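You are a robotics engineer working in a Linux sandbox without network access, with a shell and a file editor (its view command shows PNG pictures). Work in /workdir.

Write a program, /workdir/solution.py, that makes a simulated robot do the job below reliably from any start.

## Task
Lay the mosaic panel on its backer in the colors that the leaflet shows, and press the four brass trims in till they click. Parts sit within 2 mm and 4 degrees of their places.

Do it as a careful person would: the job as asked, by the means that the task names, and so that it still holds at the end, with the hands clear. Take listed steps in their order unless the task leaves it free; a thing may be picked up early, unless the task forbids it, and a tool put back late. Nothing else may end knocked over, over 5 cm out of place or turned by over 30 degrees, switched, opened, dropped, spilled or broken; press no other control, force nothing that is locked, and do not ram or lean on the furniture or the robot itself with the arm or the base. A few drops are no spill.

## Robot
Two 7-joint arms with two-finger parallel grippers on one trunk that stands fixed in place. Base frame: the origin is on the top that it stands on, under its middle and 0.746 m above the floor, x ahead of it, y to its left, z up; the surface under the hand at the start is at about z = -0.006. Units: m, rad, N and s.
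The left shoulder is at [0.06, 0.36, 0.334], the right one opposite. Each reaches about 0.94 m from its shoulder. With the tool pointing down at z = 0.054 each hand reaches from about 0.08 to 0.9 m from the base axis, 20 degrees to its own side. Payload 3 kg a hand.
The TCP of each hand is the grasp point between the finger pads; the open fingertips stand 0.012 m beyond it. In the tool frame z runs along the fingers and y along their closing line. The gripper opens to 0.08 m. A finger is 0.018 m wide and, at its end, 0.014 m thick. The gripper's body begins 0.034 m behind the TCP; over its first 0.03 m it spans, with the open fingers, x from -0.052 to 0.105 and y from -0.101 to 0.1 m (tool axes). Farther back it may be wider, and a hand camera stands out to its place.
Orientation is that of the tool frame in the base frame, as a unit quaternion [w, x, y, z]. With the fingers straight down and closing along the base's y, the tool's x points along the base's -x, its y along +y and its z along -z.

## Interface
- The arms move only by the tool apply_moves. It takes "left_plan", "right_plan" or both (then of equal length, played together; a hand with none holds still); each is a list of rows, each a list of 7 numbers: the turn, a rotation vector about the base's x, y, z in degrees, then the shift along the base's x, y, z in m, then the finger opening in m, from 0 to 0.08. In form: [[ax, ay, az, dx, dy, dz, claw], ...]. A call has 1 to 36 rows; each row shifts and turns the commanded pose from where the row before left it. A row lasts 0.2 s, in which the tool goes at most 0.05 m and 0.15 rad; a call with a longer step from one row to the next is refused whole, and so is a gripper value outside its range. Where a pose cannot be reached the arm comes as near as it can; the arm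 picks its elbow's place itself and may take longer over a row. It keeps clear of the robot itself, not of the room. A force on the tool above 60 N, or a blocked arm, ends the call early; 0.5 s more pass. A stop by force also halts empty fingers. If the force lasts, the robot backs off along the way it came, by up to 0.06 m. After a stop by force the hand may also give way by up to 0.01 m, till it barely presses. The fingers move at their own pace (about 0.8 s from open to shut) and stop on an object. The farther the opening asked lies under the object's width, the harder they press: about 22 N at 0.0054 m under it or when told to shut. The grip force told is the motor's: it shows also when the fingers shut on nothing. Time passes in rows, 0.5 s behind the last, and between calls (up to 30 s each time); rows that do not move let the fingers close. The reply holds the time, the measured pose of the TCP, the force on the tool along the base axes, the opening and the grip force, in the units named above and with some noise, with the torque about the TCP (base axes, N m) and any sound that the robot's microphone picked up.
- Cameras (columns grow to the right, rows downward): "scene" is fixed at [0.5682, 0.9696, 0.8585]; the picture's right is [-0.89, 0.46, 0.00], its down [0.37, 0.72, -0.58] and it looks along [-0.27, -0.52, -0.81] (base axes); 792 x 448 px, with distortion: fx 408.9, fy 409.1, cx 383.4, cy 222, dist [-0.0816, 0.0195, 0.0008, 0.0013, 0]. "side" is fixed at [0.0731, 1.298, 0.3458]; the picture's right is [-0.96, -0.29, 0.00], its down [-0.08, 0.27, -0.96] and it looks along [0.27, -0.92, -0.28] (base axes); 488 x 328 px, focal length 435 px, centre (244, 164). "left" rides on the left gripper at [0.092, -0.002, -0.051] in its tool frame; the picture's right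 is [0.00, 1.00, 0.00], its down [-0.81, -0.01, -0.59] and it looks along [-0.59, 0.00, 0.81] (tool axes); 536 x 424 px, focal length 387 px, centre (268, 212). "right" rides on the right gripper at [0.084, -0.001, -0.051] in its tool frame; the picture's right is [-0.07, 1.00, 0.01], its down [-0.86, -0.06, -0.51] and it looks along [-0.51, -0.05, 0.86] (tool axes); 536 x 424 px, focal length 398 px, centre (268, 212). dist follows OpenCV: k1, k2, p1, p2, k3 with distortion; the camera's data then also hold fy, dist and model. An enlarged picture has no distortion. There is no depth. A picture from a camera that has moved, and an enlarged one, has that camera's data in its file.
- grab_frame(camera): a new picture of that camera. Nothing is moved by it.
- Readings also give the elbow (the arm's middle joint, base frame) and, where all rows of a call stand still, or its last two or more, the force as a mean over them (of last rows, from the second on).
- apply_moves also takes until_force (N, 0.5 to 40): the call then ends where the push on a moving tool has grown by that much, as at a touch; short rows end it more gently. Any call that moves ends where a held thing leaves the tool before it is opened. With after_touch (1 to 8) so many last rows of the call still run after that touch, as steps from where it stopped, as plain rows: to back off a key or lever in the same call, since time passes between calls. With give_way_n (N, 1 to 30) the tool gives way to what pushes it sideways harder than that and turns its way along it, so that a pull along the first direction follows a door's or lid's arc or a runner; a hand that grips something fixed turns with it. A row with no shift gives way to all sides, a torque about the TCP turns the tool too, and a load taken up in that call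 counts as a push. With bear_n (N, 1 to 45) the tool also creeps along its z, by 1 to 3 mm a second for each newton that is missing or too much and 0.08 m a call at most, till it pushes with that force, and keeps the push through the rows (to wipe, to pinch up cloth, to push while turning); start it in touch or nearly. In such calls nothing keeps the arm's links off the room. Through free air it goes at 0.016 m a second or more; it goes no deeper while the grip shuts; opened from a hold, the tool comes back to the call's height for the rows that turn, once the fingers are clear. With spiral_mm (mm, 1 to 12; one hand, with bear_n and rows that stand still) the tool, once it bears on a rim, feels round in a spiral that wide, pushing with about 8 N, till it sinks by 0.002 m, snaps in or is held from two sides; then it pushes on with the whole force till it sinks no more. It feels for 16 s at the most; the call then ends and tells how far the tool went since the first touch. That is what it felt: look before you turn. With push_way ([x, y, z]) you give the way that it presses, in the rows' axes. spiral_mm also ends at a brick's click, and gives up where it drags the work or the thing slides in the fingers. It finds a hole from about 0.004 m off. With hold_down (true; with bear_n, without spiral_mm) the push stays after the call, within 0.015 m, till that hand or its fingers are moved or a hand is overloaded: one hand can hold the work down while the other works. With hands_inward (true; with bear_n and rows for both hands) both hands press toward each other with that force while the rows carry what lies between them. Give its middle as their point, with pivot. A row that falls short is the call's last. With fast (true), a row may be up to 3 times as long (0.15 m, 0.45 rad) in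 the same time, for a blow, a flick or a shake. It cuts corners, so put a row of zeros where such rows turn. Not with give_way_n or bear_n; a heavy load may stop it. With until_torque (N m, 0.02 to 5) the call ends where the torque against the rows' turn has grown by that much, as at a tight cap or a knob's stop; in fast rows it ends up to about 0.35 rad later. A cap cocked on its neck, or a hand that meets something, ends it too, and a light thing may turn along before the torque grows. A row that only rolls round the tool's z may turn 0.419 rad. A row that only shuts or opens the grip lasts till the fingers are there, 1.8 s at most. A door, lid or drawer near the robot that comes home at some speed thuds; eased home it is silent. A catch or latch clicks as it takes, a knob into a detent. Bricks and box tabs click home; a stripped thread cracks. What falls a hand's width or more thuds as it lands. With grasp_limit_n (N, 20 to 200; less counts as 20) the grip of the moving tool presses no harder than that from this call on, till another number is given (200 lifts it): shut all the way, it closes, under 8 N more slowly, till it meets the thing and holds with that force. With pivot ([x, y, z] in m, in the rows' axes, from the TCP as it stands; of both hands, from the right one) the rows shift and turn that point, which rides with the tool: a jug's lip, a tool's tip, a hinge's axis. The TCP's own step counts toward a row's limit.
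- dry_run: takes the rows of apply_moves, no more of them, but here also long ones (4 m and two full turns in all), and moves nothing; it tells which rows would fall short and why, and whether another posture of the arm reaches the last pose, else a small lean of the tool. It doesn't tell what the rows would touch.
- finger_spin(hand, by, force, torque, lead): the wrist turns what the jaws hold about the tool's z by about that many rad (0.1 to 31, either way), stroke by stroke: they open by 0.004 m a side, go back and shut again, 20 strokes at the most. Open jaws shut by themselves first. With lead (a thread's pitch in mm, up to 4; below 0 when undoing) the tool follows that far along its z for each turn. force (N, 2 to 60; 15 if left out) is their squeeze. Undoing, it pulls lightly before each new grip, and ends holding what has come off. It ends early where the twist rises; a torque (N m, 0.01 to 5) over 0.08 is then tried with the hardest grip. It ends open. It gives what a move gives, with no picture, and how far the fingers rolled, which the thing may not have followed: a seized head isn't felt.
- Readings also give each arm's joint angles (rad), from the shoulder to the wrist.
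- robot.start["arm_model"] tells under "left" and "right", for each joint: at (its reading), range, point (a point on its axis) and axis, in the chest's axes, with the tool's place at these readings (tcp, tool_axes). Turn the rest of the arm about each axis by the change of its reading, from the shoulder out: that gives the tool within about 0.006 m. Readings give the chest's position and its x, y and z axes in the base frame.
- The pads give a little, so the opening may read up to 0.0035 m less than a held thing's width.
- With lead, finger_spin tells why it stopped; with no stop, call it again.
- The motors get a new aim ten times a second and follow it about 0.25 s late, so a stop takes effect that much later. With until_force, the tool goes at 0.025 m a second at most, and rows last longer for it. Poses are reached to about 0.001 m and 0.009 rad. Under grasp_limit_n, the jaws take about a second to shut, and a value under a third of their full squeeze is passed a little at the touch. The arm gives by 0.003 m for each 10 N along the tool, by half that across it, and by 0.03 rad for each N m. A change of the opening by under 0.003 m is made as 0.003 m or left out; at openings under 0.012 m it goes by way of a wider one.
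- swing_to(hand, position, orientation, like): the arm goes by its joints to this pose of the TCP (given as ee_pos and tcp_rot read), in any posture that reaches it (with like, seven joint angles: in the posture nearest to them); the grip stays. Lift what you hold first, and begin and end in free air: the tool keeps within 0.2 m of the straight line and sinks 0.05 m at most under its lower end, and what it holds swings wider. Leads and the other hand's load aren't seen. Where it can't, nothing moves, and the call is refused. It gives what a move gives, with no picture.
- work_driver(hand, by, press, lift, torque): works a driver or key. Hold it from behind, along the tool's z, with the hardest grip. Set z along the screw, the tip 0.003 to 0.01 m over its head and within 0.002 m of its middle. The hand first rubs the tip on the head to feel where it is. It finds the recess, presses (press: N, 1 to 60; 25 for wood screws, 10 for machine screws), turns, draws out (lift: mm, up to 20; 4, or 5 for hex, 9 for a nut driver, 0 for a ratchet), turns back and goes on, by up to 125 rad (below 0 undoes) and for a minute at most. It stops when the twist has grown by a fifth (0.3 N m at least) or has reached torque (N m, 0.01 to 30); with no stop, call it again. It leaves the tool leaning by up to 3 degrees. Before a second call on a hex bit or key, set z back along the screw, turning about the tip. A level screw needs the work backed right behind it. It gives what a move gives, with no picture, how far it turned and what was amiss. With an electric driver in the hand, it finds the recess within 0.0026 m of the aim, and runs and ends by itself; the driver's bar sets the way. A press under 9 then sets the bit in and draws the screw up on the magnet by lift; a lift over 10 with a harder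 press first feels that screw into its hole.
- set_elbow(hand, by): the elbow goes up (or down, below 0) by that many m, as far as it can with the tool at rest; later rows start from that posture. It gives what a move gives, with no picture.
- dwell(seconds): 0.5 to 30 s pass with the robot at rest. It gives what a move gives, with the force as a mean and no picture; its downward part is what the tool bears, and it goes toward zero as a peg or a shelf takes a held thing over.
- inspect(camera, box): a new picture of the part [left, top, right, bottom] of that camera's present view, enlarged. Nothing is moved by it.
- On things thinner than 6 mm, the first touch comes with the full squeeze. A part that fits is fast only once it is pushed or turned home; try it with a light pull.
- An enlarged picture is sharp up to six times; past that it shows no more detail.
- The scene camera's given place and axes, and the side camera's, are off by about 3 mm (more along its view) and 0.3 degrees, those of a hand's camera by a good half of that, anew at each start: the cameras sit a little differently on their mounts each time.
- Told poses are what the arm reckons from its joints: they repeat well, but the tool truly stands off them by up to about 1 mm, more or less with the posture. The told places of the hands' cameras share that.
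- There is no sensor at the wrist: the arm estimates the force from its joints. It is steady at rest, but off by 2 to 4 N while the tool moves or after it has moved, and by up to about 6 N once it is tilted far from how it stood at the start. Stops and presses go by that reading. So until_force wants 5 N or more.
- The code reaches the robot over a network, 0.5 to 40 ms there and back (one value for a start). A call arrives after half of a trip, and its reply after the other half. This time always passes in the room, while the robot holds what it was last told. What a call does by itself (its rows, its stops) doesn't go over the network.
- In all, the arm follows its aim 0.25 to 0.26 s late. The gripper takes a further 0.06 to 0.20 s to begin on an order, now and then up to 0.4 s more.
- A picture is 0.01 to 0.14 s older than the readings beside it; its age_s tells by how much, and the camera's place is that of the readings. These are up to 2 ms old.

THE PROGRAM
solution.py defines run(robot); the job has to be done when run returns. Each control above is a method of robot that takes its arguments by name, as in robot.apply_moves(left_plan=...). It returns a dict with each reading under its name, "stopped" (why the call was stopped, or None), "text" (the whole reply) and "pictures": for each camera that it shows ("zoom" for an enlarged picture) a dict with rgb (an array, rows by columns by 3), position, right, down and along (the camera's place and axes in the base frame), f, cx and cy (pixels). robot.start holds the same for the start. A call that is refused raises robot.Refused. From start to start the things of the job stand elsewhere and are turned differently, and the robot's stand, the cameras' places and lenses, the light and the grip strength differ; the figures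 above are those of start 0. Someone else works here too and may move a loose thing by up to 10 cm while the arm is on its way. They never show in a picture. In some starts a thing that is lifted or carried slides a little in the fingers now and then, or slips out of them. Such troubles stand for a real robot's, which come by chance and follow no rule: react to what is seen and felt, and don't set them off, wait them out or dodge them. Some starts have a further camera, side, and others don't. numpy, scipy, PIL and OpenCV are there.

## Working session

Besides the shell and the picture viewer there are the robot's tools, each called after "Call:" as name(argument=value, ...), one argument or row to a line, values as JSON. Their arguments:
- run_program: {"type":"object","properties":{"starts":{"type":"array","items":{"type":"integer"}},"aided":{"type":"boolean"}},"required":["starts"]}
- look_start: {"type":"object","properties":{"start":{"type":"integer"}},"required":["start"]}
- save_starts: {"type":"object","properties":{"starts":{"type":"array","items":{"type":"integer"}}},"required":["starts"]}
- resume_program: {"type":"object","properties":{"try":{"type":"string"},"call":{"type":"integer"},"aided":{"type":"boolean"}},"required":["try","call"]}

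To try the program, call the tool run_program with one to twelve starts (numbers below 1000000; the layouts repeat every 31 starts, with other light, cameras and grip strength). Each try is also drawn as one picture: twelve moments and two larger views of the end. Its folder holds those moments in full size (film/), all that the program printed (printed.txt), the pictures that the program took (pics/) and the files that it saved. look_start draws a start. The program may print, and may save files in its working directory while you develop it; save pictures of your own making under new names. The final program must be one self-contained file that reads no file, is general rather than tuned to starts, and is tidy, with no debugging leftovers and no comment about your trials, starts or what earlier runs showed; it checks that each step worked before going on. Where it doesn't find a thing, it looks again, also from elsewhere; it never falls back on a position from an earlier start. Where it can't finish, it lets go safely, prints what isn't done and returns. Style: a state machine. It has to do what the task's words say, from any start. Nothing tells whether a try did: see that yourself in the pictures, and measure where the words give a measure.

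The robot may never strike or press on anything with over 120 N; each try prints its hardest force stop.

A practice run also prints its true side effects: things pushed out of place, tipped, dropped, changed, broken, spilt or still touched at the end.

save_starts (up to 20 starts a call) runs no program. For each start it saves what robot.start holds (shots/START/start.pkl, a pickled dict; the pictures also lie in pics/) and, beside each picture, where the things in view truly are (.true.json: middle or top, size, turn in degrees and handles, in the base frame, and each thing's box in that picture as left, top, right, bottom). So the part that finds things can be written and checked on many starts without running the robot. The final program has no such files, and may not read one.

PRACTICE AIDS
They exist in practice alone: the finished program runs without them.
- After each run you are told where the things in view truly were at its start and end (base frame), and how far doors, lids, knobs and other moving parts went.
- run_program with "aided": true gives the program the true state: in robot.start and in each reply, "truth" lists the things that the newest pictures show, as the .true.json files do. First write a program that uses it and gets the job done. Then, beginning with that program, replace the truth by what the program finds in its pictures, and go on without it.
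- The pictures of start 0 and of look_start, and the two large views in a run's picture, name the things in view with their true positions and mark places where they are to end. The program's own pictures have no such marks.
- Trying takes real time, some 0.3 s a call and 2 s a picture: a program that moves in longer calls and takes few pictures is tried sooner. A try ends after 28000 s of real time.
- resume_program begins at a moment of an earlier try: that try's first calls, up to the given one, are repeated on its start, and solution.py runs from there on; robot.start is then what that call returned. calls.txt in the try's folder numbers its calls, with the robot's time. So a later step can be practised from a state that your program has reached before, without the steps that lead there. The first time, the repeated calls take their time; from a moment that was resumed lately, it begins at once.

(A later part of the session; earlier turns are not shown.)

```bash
            if any(self.can_grip(arm, goal) for arm in arms) and (move := self.press_on(part, goal)):
                yield move, patches

    def slides(self, slots):
        """Ways to slide the backer so that the hand has room over the slots: over all, else over one."""
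        ways = sorted(itertools.product(np.arange(-7, 8) * 0.01, np.arange(-3, 4) * 0.02, [0]), key=np.linalg.norm)
        for enough, way in itertools.product((all, any), np.array(ways[1:])):
            stops = [Backer(self.backer.pose.shifted(way * (1 + more / np.linalg.norm(way))), self.backer.scale)
                     for more in (0, 5 * MM)]
            goal = stops[1].box
            if (self.room.stand_gap(goal) > min(5 * MM, self.room.stand_gap(self.backer.box))
                    and enough(all(self.layers(slot, stop) for stop in stops) for slot in slots)
                    and (move := self.press_on(None, goal))):
                yield move, [patch.grown(2 * MM) for patch in sweep(self.backer.box, goal)]


E
cat > src/h_job.py <<'E'
# --------------------------------------------------------------------------
# The job
# --------------------------------------------------------------------------

SIDEWAYS, ALL_ROUND = np.radians([90, -90]), np.radians(np.arange(0, 360, 45))
STEEP = np.radians(-25)           # with this lean a hand's camera looks nearly straight down
GAUGE_VIEWS = ((90, 0, 0.24), (90, -25, 0.17), (180, 0, 0.26), (-90, 0, 0.16), (-90, -25, 0.27),
               (-135, 0, 0.3), (-110, 10, 0.24), (135, 0, 0.3))     # yaw, lean, distance
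TILE_GRIP, TRIM_GRIP = 3.5 * MM, 4.5 * MM         # how far down its sides the fingers hold a part
MOST_SETBACKS, MOST_MOVES = 9, 25                 # with no slot filled in between


class Job:
    """The state machine. Each state is a method that returns the next state.

    clear > find > scout > gauge > survey > choose, and from there:
        pick > place > seat or latch > choose      lays a tile or a trim
        pick > put > choose, or drag > choose      makes room
        inspect > finish                           when all slots are filled
    A Setback in any state leads to let_go and from there to a fresh look at the table.
    """

    def __init__(self, robot):
        self.robot, self.room = robot, Room()
        self.arms = left, right = [Arm(robot, name, self.room) for name in HANDS]
        left.other, right.other = right, left
        self.backer = self.bench = self.mat_tint = self.move = self.slot = None
        self.slots, self.parts = [], []
        self.slid = np.zeros(3)                   # how far the robot has slid the backer
        self.setbacks = self.moves = 0
        self.inspected = False

    def run(self):
        state = self.clear
        while state:
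            try:
                state = state()
            except (Setback, self.robot.Refused) as trouble:
                print(f"{state.__name__}: {trouble}")
                self.setbacks += 1
                state = self.let_go

    # Looking

    def look(self, point, distance, yaws, leans, arm=None, near=None):
        """A view of a point from the handiest of the given sides."""
        options = []
        for one, yaw, (rank, lean) in itertools.product([arm] if arm else self.arms, yaws, enumerate(leans)):
            for q, strain in zip(*one.vantage(np.asarray(point, float), distance, yaw, lean)):
                way = np.abs(q - one.joints).max() if near is None else 4 * np.abs(q - near).max()
                options.append((strain + 0.3 * way + 0.6 * rank, one, q))
        if not options:
            raise Setback("no camera can be brought there")
        _, arm, q = min(options, key=lambda option: option[0])
        arm.go(q)
        return arm.snap()

    def scan(self, ys):
        """Views from high above along the table; after each setback they are taken from a little elsewhere."""
        dx, dy = 0.04 * np.sin(2.4 * self.setbacks), 0.08 * np.sin(1.3 * self.setbacks)
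        for arm in self.arms:
            arm.set_fingers(FULL_OPEN)
        for y in ys:
            with suppress(Setback):
                yield self.look([0.3 + dx, y + dy, self.room.table], 0.46, SIDEWAYS, [STEEP, 0])

    def grey(self, view):
        """How the backer's grey looks in a view."""
        return mat_colour(view, self.backer) / self.mat_tint

    def sizes(self, kinds):
        return {kind: SIZES[kind] * self.backer.scale for kind in kinds}

    def open_slots(self):
        return [slot for slot in self.slots if not slot.filled]

    def track_backer(self, arm=None):
        """Look at the whole backer and bring its pose up to date. Gives the view."""
        view = self.look(self.backer.box.pose.pos, 0.36, ALL_ROUND, [STEEP, 0], arm)
        for reach in (4 * MM, 12 * MM):
            backer, score = fit_backer(view, self.backer, self.slots, [], reach, (reach, FIXED, 8 * reach, FIXED))
            if score > 0.55:
                self.backer = backer
                return view
        raise Setback("the backer is not where it was")

    def track_part(self, part, arm, near):
        """Look at a part from close by and bring its pose up to date."""
        box = part.box
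        leans = [0, STEEP, -STEEP] if part.kind in TILES else [STEEP, 0, -STEEP]
        view = self.look(box.pose.pos, 0.1 + 0.95 * box.size[0], box.pose.yaw + ALL_ROUND, leans, arm, near)
        found = find_parts(view, {part.kind: box.size}, box.pose.pos - box.size[2] / 2 * UP, box.size[0] / 2 + 0.04,
                           self.grey(view), lambda other: np.linalg.norm(other.pose.pos - box.pose.pos) < 0.02)
        if not found or colour_gap(found[0].tint, TINTS[part.colour]) > 0.35:
            raise Setback(f"the {part.colour} {part.kind} is not where it was")
        part.box = found[0].box
        return float(np.abs(part.box.pose.pos - box.pose.pos).max())

    # States: getting to know the table

    def clear(self):
        """Lift both hands over the leaflet stands and take them aside."""
        for arm in self.arms:
            arm.rise(max(0.0, 0.36 - arm.pose.pos[2]))
        for arm in self.arms:
            arm.park()
        return self.find

    def find(self):
        """Search the table for the backer, outward from its last place or from the middle."""
        first = self.backer.pose.pos[1] if self.backer else 0.05
        for view in self.scan(first + 0.14 * np.array([0, -1, 1, 2, 3, -2, -3, 4, -4, 5, -5])):
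            if backer := find_backer(view, self.room.table):
                if self.bench:
                    self.backer = Backer(backer.pose, self.backer.scale)
                    return self.survey
                self.backer = backer
                self.mat_tint = mat_colour(view, backer) / view.usual_colour(backer.face())
                return self.scout
        raise Setback("the backer is nowhere to be seen")

    def scout(self):
        """See where the leaflet stands begin, and read the leaflet."""
        y = self.backer.pose.pos[1]
        views = list(self.scan(y + np.linspace(0.36, -0.36, 5)))
        self.room.foot_y, self.room.foot_x = find_stands(views, self.backer)
        readings = [rows for view in views for rows in read_leaflet(view)]
        for at in y + np.array([-0.2, -0.1, 0.1, 0.3, -0.4]):
            rows = max(readings, key=readings.count, default=None)
            if readings.count(rows) > 1:
                self.slots = make_slots(rows)
                return self.gauge
            readings += read_leaflet(self.look([self.room.foot(at), at, 0.05], 0.38, ALL_ROUND[3:6], [0]))
        raise Setback("the leaflet cannot be read")

    def gauge(self):
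        """Measure the backer's size and height, and how the cameras truly sit on the hands."""
        postures = {arm: [] for arm in self.arms}
        for arm, (yaw, lean, distance) in itertools.product(self.arms, GAUGE_VIEWS):
            q, strain = arm.vantage(self.backer.box.pose.pos, distance, *np.radians([yaw, lean]))
            postures[arm] += [q[strain.argmin()]] if len(q) else []

        def views_of(arm):
            for q in postures[arm][:5]:
                arm.go(q)
                yield arm.snap()

        first, second = sorted(self.arms, key=lambda arm: np.linalg.norm(arm.model.shoulder - self.backer.pose.pos))
        views = list(views_of(first))
        _, backer = calibrate(views, self.backer, (0.02, 0.02, 0.05, 0.03))
        crest = backer.to_world([0, ROW_PITCH / 2, PLATE[2] + RIB_HIGH])
        error = self.feel(first, crest, backer.pose.yaw + np.delete(ALL_ROUND, [0, 4]), 12 * MM)
        first.rise(0.04)
        if abs(error) > 5 * MM:
            raise Setback("the backer is not at the height at which it was seen")
        first.mount, self.backer = calibrate(views, backer.changed([0, 0, error, 0, 0]), (0.02, 0.3 * MM, 0.05, 0.03))
        self.room.table = self.backer.pose.pos[2]
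        if len(postures[second]) > 1:
            second.mount, _ = calibrate(list(views_of(second)), self.backer, (0.7 * MM, 0.5 * MM, 0.003, 0.001))
        self.bench = Box(flat_pose(0.37, self.backer.pose.pos[1] + 0.03, self.room.table, 0), np.array([0.5, 0.8, 0]))
        return self.survey

    def feel(self, arm, point, yaws, depth):
        """Touch down on a point with the shut fingers; gives how much higher than the point they stop."""
        poses = [tool_pose(point + TIP * UP, yaw) for yaw in yaws]
        q, strain = map(np.concatenate, zip(*(arm.postures([pose, pose.raised(HOVER)]) for pose in poses)))
        if not len(q):
            raise Setback("the hand has no room there")
        arm.set_fingers(0)
        arm.go(q[np.argmin(strain + 0.3 * np.abs(q - arm.joints).max(1))])
        return arm.touch(point[2] - depth) - point[2]

    def survey(self):
        """Find the backer again, and a loose part for each open slot: on the table or else fallen on the backer."""
        try:
            above = self.track_backer()
        except Setback:
            self.setbacks += 1
            return self.find if self.setbacks < MOST_SETBACKS else self.finish
        slots, backer, y = self.open_slots(), self.backer, self.bench.pose.pos[1]
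        sizes, laid = self.sizes({slot.kind for slot in slots}), [backer.seat(s) for s in self.slots if s.filled]

        def on_table(box):
            return box.gap(backer.box) > -4 * MM and self.room.stand_gap(box) > -0.015 and abs(box.pose.pos[1] - y) < 0.53

        def on_backer(box):
            return box.gap(backer.box) < 0 and all(np.linalg.norm((box.pose.pos - seat.pose.pos)[:2]) > 4 * MM
                                                   for seat in laid)

        sightings = []
        for stations in (np.linspace(-0.39, 0.36, 6), np.linspace(0.44, -0.46, 7)) if slots else ():
            for view in self.scan(y + stations):
                sightings += find_parts(view, sizes, aim_point(view, self.room.table), 0.33, self.grey(view), on_table)
            self.parts = merge_parts(sightings, slots)
            if len(self.parts) == len(slots):
                break
        return self.choose

    def choose(self):
        """Decide on the next move: the leaflet's steps go in their order, then the backer goes back to its place."""
        planner, slots = Planner(self.arms, self.backer, self.parts, self.bench), self.open_slots()
        self.moves += 1
        if self.moves > MOST_MOVES:
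            return self.finish
        if slots:
            self.move = planner.next_move([slot for slot in slots if slot.step == slots[0].step])
        elif np.linalg.norm(self.slid) > 0.025:
            self.move = planner.first_step(lambda: planner.slides_by(-self.slid))
        else:
            return self.inspect
        return self.drag if self.move.drags else self.pick

    # States: moving things

    def pick(self):
        """Grip the chosen part and lift it."""
        move, arm, part = self.move, self.move.arm, self.move.part
        span, planned = grip_span(part.box, move.grip), part.box
        arm.set_fingers(span + 2 * PLAY)
        if self.track_part(part, arm, move.start) > 4 * MM:
            return self.choose
        box = part.box = min(half_turns(part.box), key=lambda way: abs(wrap(way.pose.yaw - planned.pose.yaw)))
        arm.aim((box.pose * move.grip).raised(HOVER - box.size[2]), move.start)
        floor = arm.touch(box.bottom - 6 * MM)
        if floor > box.bottom + 3 * MM + FINGER_WIDE / 2 * np.sin(move.grip.tilt):
            raise Setback("something lies under the fingers")
        box = box.shifted((floor - box.bottom) * UP) if move.slot else box
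        depth = TILE_GRIP if part.kind in TILES else TRIM_GRIP
        arm.rise_to(box.top - depth if move.slot else floor + 2 * MM)
        arm.set_fingers(0)
        seen = arm.pose.to_local(box.pose.pos) * [1, 0, 1]
        arm.load = Box(Pose(seen, move.grip.rot.T), box.size)
        arm.rise(self.room.table + PASSING_HEIGHT + 6 * MM - box.bottom)
        self.check_grip()
        self.parts.remove(part)
        return self.place if move.slot else self.put

    def check_grip(self):
        if not -4 * MM < self.move.arm.width - grip_span(self.move.goal, self.move.grip) < 1.5 * MM:
            raise Setback(f"the {self.move.part.kind} is not held as it should be")

    def put(self):
        """Set the held part down at its new place on the table."""
        move = self.move
        self.set_down(move.arm, move.goal, move.end)
        self.parts.append(replace(move.part, box=move.goal))
        return self.choose

    def set_down(self, arm, goal, like):
        arm.aim((goal.pose * arm.load.pose.inverse()).raised(HOVER), like)
        expected = arm.tip - HOVER
        if arm.width < 4 * MM or arm.touch(expected - 6 * MM) > expected + 5 * MM:
            raise Setback("the part did not come down on the table")
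        self.release(arm)
        arm.rise(0.05)

    @staticmethod
    def release(arm):
        arm.set_fingers(arm.width + 2 * PLAY + MM)
        arm.load = None

    def drag(self):
        """Slide a part or the backer over the mat under the shut fingers."""
        move, arm, part = self.move, self.move.arm, self.move.part
        before = part.box if part else self.backer.box
        box = self.track(move.start)
        if np.linalg.norm(box.pose.pos - before.pose.pos) > 4 * MM:
            return self.choose
        arm.set_fingers(0)
        arm.aim((before.pose * move.grip).shifted(box.pose.pos - before.pose.pos + 16 * MM * UP), move.start)
        arm.touch(box.top - 8 * MM)
        arm.press(6 if part else 18)
        jammed = arm.play(arm.rows(move.goal.pose.pos - box.pose.pos, speed=0.025), until_force=20 if part else 35)
        arm.rise(0.05)
        if part:
            part.box = move.goal
        else:
            self.backer = Backer(self.backer.pose.shifted(move.goal.pose.pos - box.pose.pos), self.backer.scale)
            self.slid += move.goal.pose.pos - box.pose.pos
        if jammed:
            raise Setback("it would not slide")
        arm.set_fingers(FULL_OPEN)
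        after = self.track(move.end)
        self.slid += 0 if part else after.pose.pos - move.goal.pose.pos
        return self.choose

    def track(self, near):
        """The box of the thing that is being moved, as it is seen now."""
        if self.move.part:
            self.track_part(self.move.part, self.move.arm, near)
            return self.move.part.box
        self.track_backer(self.move.arm)
        return self.backer.box

    def place(self):
        """Bring the held part over its slot, line it up by sight and let it down."""
        move, arm, slot = self.move, self.move.arm, self.move.slot
        arm.aim((move.goal.pose * arm.load.pose.inverse()).raised(HOVER), move.end)
        view = arm.snap()
        self.check_grip()
        held, held_score = fit_box(view, Box(arm.pose * arm.load.pose, arm.load.size), 6 * MM,
                                   (5 * MM, 0.4 * MM, 0.4 * MM, 0.003, 0.01, 0.005))
        backer, score = fit_backer(view, self.backer, self.slots, [held.grown(MM)], 1.6 * MM,
                                   (1.5 * MM, 0.5 * MM, 0.005, FIXED))
        if score < 0.5:
            raise Setback("the backer is not where it was")
        if held_score < 0.4:
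            raise Setback(f"the {slot.kind} has shifted in the fingers")
        self.backer = Backer(flat_pose(*backer.pose.pos[:2], self.room.table, backer.pose.yaw), backer.scale)
        seat = self.backer.seat(slot)
        level = arm.tip - (held.bottom - seat.bottom)
        arm.aim(tool_pose(arm.pose.pos + (seat.pose.pos - held.pose.pos) * [1, 1, 0],
                          arm.pose.yaw + wrap(seat.pose.yaw - arm.pose.yaw, np.pi)), arm.joints)
        arm.clicked = False
        lack = arm.touch(level - 5 * MM) - level
        if lack > (6.5 * MM if slot.kind in TILES else 1.5 * MM) and not arm.clicked:
            raise Setback(f"the {slot.kind} does not go down into its place")
        if slot.kind in TILES:
            arm.rise_to(arm.tip + 1.2 * MM)
        self.release(arm)
        return self.seat if slot.kind in TILES else self.latch

    def seat(self):
        """Wipe over the tile, which pushes a raised edge in, and feel whether it lies flush."""
        arm, slot = self.move.arm, self.move.slot
        top = self.backer.seat(slot).top
        arm.rise_to(max(arm.tip, top + 1.3 * MM))
        arm.set_fingers(0)
        if arm.width > 4 * MM:
            raise Setback(f"the {slot} stands proud")
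        arm.rise(4 * MM)
        if abs(arm.touch(top - 4 * MM) - top) > 1.6 * MM:
            raise Setback(f"the {slot} does not lie flush")
        return self.done_with(slot)

    def latch(self):
        """Press on the trim, ever harder, till it has clicked."""
        arm, slot = self.move.arm, self.move.slot
        top = self.backer.seat(slot).top
        arm.rise(top + 7 * MM - arm.tip)
        arm.set_fingers(0)
        arm.touch(top - 4 * MM)
        for force in (12, 12, 12, 10):
            arm.press(force)
            if arm.clicked:
                break
        if not arm.clicked or abs(arm.tip - top) > 1.6 * MM:
            raise Setback(f"the {slot} has not clicked")
        return self.done_with(slot)

    def done_with(self, slot):
        slot.filled = True
        self.setbacks = self.moves = 0
        self.move.arm.rise(0.045)
        return self.choose

    # States: ending

    def inspect(self):
        """Compare the finished panel with the leaflet."""
        view = self.track_backer()
        self.inspected = True
        return self.finish

    def let_go(self):
        """After a setback: put down what is held and lift the hands."""
        for arm in self.arms:
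            if arm.load and arm.width > 4 * MM:
                with suppress(Setback, self.robot.Refused):
                    arm.rise(max(0.0, self.room.table + 0.06 - arm.tip))
                    self.set_down(arm, self.move.part.box, self.move.start)
            with suppress(Setback, self.robot.Refused):
                if arm.load and arm.width > 4 * MM:
                    arm.touch(self.room.table - 5 * MM)
            with suppress(self.robot.Refused):
                self.release(arm)
                arm.rise(max(0.0, self.room.table + 0.07 - arm.tip))
        if self.setbacks >= MOST_SETBACKS:
            return self.finish
        return self.survey if self.bench else self.find

    def finish(self):
        for arm in self.arms:
            with suppress(Setback, self.robot.Refused):
                arm.park()
        if self.inspected:
            print("The mosaic is laid and all four trims have clicked.")
        else:
            print("Not done:", ", ".join(map(str, self.open_slots())) or "the last check" if self.slots else "the panel")


def run(robot):
    Job(robot).run()
E
python - <<'E'
p='/workdir/src/f_find.py'; s=open(p).read()
s+='''def read_leaflet(view):
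    """The readings of all figures of the finished panel that a view shows."""
    return [rows for corners in brass_frames(view.rgb) if (rows := read_figure(view.rgb, corners))]


'''
open(p,'w').write(s)
p='/workdir/src/g_plan.py'; s=open(p).read()
s=s.rstrip('\n')+'''

    def slides_by(self, way):
        """Ways to slide the backer by most of a way."""
        for share in (0.85, 0.7, 0.5, 0.3):
            goal = self.backer.box.shifted(share * way)
            if self.room.stand_gap(goal) > 5 * MM and (move := self.press_on(None, goal)):
                yield move, []


'''
open(p,'w').write(s)
E
sed -i 's/calibrate(C_,b,0.0005,0.03)/calibrate(C_,b,(0.02,0.0005,0.05,0.03))/' t1.py
cat > mklay.py <<'E'
from dev import *
out={}
for d in RUNS:
    V,T,b=loadcal(d); S=[v for v in V if v.tag=='survey' and abs(aim_point(v,0)[1]-b.pose.pos[1])<0.55]; table=b.pose.pos[2]
    room=Room(); room.foot_y,room.foot_x=find_stands(S,b)
    v=max(S,key=lambda v:v.sees(b.face()).sum()); mt=mat_colour(v,b)/v.usual_colour(b.face())
    sizes={k:s*b.scale for k,s in SIZES.items()}
    wanted=lambda box: box.gap(b.box)>-0.004 and room.stand_gap(box)>-0.01 and abs(box.pose.pos[1]-b.pose.pos[1])<0.5
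    sg=[p for v in S for p in find_parts(v,sizes,aim_point(v,table),0.33,mat_colour(v,b)/mt,wanted)]
    P=merge_parts(sg,make_slots(ROWS0)); print(d[-7:],len(sg),len(P))
    out[int(d.split('start')[1])]=dict(foot=(room.foot_y,room.foot_x),backer=(*b.pose.pos,b.pose.yaw,b.scale),parts=[(p.kind,p.colour,*p.box.pose.pos,p.box.pose.yaw) for p in P])
pickle.dump(out,open('lay.pkl','wb'))
E
python mklay.py
cat > tplan.py <<'E'
from dev import *
L=pickle.load(open('lay.pkl','rb'))
for f in sorted(glob.glob('runs/*/lay.pkl')): L[int(f.split('start')[1].split('/')[0])%31]=pickle.load(open(f,'rb'))
def world(i):
    l=L[i]; A=arms(i if i<21 else 0); room=A[0].room; room.foot_y,room.foot_x=l['foot']; b=Backer(flat_pose(*l['backer'][:4]),l['backer'][4]); room.table=b.pose.pos[2]
    P=[Part(p[0],Box(flat_pose(*p[2:]),SIZES[p[0]]*b.scale),None,2,p[1]) for p in l['parts']]
    return A,b,P,Box(flat_pose(0.37,b.pose.pos[1]+0.03,room.table,0),np.array([0.5,0.8,0]))
def sim(A,b,P,bench,verbose=True):
    S=make_slots(ROWS0); b0=b; n=0; T=time.time()
    for k in range(70):
        o=[s for s in S if not s.filled]
        if not o: break
        t=time.time()
        try: m=Planner(A,b,P,bench).next_move([s for s in o if s.step==o[0].step])
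        except Setback as e: print('  FAIL',[str(s) for s in o if s.step==o[0].step],e,'%.1fs'%(time.time()-t)); break
        box=m.part.box if m.part else b.box
        if not m.slot:
            n+=1
            if verbose: print('  step',o[0].step,m.arm.name,'drag' if m.drags else 'carry',m.part and (m.part.colour+' '+m.part.kind),box.pose.pos[:2].round(3),(m.goal.pose.pos-box.pose.pos)[:2].round(3),'lean %.0f along %.3f cost %.1f %.1fs'%(np.degrees(m.grip.tilt),m.grip.to_world(TIP*UP)[0],m.cost,time.time()-t))
        if m.slot: m.slot.filled=True; P.remove(m.part)
        elif m.part: m.part.box=m.goal
        else: b=Backer(b.pose.shifted(m.goal.pose.pos-box.pose.pos),b.scale)
    print('  extra',n,'left',len(o),'%.0fs'%(time.time()-T))
if __name__=='__main__':
  for i in (map(int,sys.argv[1:]) if sys.argv[1:] else sorted(L)):
    w=world(i); print(i,w[1].pose.pos,'gap %.3f'%w[0][0].room.stand_gap(w[1].box),len(w[2])); sim(*w)
E
timeout 550 python tplan.py
```

```text
_start7 42 19
_start0 41 19
start10 41 19
_start2 45 19
_start4 39 19
_start9 46 19
0 [ 0.4067  0.365  -0.0054] gap 0.022 19
  step 2 left drag None [0.407 0.365] [-0.015  0.   ] lean 0 along 0.000 cost 0.5 8.9s
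  step 2 left carry brass long trim [0.285 0.381] [0.025 0.294] lean 0 along 0.060 cost 3.4 14.2s
  step 2 left drag None [0.392 0.365] [-0.025  0.   ] lean 0 along 0.000 cost 1.0 0.5s
  step 3 left drag brown long tile [0.52  0.711] [-0.036  0.048] lean 0 along 0.000 cost 0.2 0.6s
  step 3 right carry white short tile [0.328 0.187] [ 0.002 -0.032] lean 0 along 0.000 cost 0.3 0.5s
  step 5 right drag green long tile [0.433 0.133] [-0.025  0.002] lean 0 along 0.000 cost 0.2 0.7s
  step 6 left carry brass short trim [0.438 0.58 ] [-0.028  0.015] lean 0 along 0.000 cost 0.4 1.1s
  step 6 left drag white long tile [0.499 0.593] [-0.03   0.026] lean 0 along 0.000 cost 0.2 0.5s
  step 8 left carry brass long trim [0.221 0.414] [0.009 0.041] lean 0 along 0.060 cost 3.8 1.0s
  extra 9 left 0 30s
2 [ 0.3616  0.4151 -0.01  ] gap 0.015 19
  step 2 left drag None [0.362 0.415] [-0.024  0.024] lean 0 along 0.000 cost 1.6 10.7s
  step 3 left carry green medium tile [0.421 0.808] [-0.051 -0.123] lean 0 along 0.000 cost 0.5 0.3s
  step 4 left drag black long tile [0.426 0.645] [-0.032  0.024] lean 0 along 0.000 cost 0.3 0.5s
  step 4 left carry black long tile [0.394 0.669] [-0.044 -0.444] lean 0 along 0.000 cost 1.1 0.4s
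  step 5 right carry brown short tile [0.15  0.227] [-0.    -0.002] lean 20 along 0.000 cost 1.4 0.6s
  step 6 right carry green short tile [0.418 0.236] [-0.048  0.009] lean 0 along 0.000 cost 0.4 0.6s
  step 8 left carry brass long trim [0.184 0.401] [0.006 0.144] lean 20 along 0.064 cost 4.3 1.7s
  FAIL ['brass long trim of step 8'] there is no room to get at the next part or its place 7.3s
  extra 7 left 1 24s
4 [ 0.3717 -0.0982 -0.0077] gap 0.048 19
  step 2 right drag white long tile [0.383 0.115] [ 0.01  -0.007] lean 0 along 0.000 cost 0.2 3.4s
  step 2 right carry black short tile [0.451 0.118] [-0.021  0.014] lean 0 along 0.000 cost 0.2 0.5s
  step 3 left carry green medium tile [0.459 0.317] [-0.029 -0.105] lean 0 along 0.000 cost 0.4 0.7s
  step 5 left carry black medium tile [ 0.467 -0.307] [-0.177 -0.001] lean 0 along 0.000 cost 1.6 1.6s
  step 5 right carry brown short tile [ 0.233 -0.328] [0.017 0.04 ] lean 0 along 0.000 cost 3.8 1.5s
  step 8 right drag None [ 0.372 -0.098] [-0.015  0.   ] lean 0 along 0.000 cost 0.1 0.4s
  extra 6 left 0 11s
7 [ 0.3694 -0.0784 -0.0025] gap 0.018 19
  step 2 right drag None [ 0.369 -0.078] [-0.025  0.   ] lean 0 along 0.000 cost 0.2 0.5s
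  step 4 left drag black long tile [0.452 0.137] [-0.06  -0.006] lean 0 along 0.000 cost 0.2 0.7s
  step 5 left drag brown short tile [ 0.134 -0.244] [-0.006  0.04 ] lean 20 along 0.015 cost 1.3 1.5s
  step 6 right drag brown medium tile [ 0.441 -0.299] [-0.04   0.001] lean 0 along 0.000 cost 0.3 0.8s
  step 6 left drag white long tile [0.436 0.279] [-0.04   0.003] lean 0 along 0.000 cost 0.3 0.8s
  step 8 left carry brass long trim [ 0.226 -0.118] [-0.016 -0.011] lean 0 along 0.069 cost 0.2 9.6s
  step 8 right drag None [ 0.344 -0.078] [-0.025  0.   ] lean 0 along 0.000 cost 0.2 0.4s
  step 8 left drag brass long trim [ 0.21  -0.128] [-0.018  0.017] lean 0 along 0.000 cost 0.3 0.3s
  extra 8 left 0 17s
9 [ 0.3547 -0.0577 -0.0028] gap 0.011 19
  step 2 left drag None [ 0.355 -0.058] [-0.035  0.   ] lean 0 along 0.000 cost 0.2 0.8s
  step 2 left carry black short tile [ 0.069 -0.167] [0.261 0.299] lean 20 along 0.000 cost 1.8 1.4s
  step 3 left carry green medium tile [0.419 0.301] [-0.069 -0.149] lean 0 along 0.000 cost 0.5 0.5s
  step 4 right drag white medium tile [0.041 0.169] [0.089 0.011] lean 20 along 0.000 cost 1.9 0.5s
  step 4 right drag black long tile [0.414 0.145] [-0.04   0.004] lean 0 along 0.000 cost 0.2 0.7s
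  step 5 left carry brown short tile [ 0.382 -0.246] [-0.112 -0.002] lean 0 along 0.000 cost 0.4 0.7s
  step 6 left carry brown medium tile [0.229 0.328] [ 0.021 -0.035] lean 0 along 0.000 cost 4.0 1.0s
  step 7 right carry brass short trim [ 0.219 -0.373] [ 0.011 -0.015] lean 0 along 0.032 cost 3.8 1.0s
  step 8 left drag brass long trim [ 0.215 -0.104] [-0.018  0.018] lean 0 along 0.000 cost 0.3 0.3s
  step 8 left drag None [ 0.32  -0.058] [-0.025  0.   ] lean 0 along 0.000 cost 0.2 0.4s
  step 8 left carry brass long trim [ 0.155 -0.013] [ 0.015 -0.074] lean 0 along -0.064 cost 0.4 1.0s
  extra 11 left 0 10s
10 [ 0.3479 -0.125  -0.0012] gap 0.022 19
  step 2 left drag brass long trim [ 0.195 -0.1  ] [-0.017  0.018] lean 0 along 0.000 cost 0.2 16.6s
  step 2 left drag brass long trim [ 0.236 -0.087] [-0.016  0.019] lean 0 along 0.000 cost 0.2 12.2s
  step 2 left drag None [ 0.348 -0.125] [-0.024  0.024] lean 0 along 0.000 cost 0.2 0.8s
  step 2 right carry brown medium tile [0.185 0.265] [ 0.025 -0.04 ] lean 20 along 0.000 cost 0.8 3.6s
  step 3 left carry green medium tile [0.463 0.192] [-0.133 -0.067] lean 0 along 0.000 cost 0.4 0.6s
  step 3 right carry black long tile [0.375 0.09 ] [-0.045  0.035] lean 0 along 0.000 cost 0.3 4.9s
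  step 3 left drag brown long tile [0.422 0.08 ] [-0.024  0.006] lean 0 along 0.000 cost 0.2 0.7s
  FAIL ['white short tile of step 3'] there is no room to get at the next part or its place 3.5s
  extra 7 left 14 44s
```

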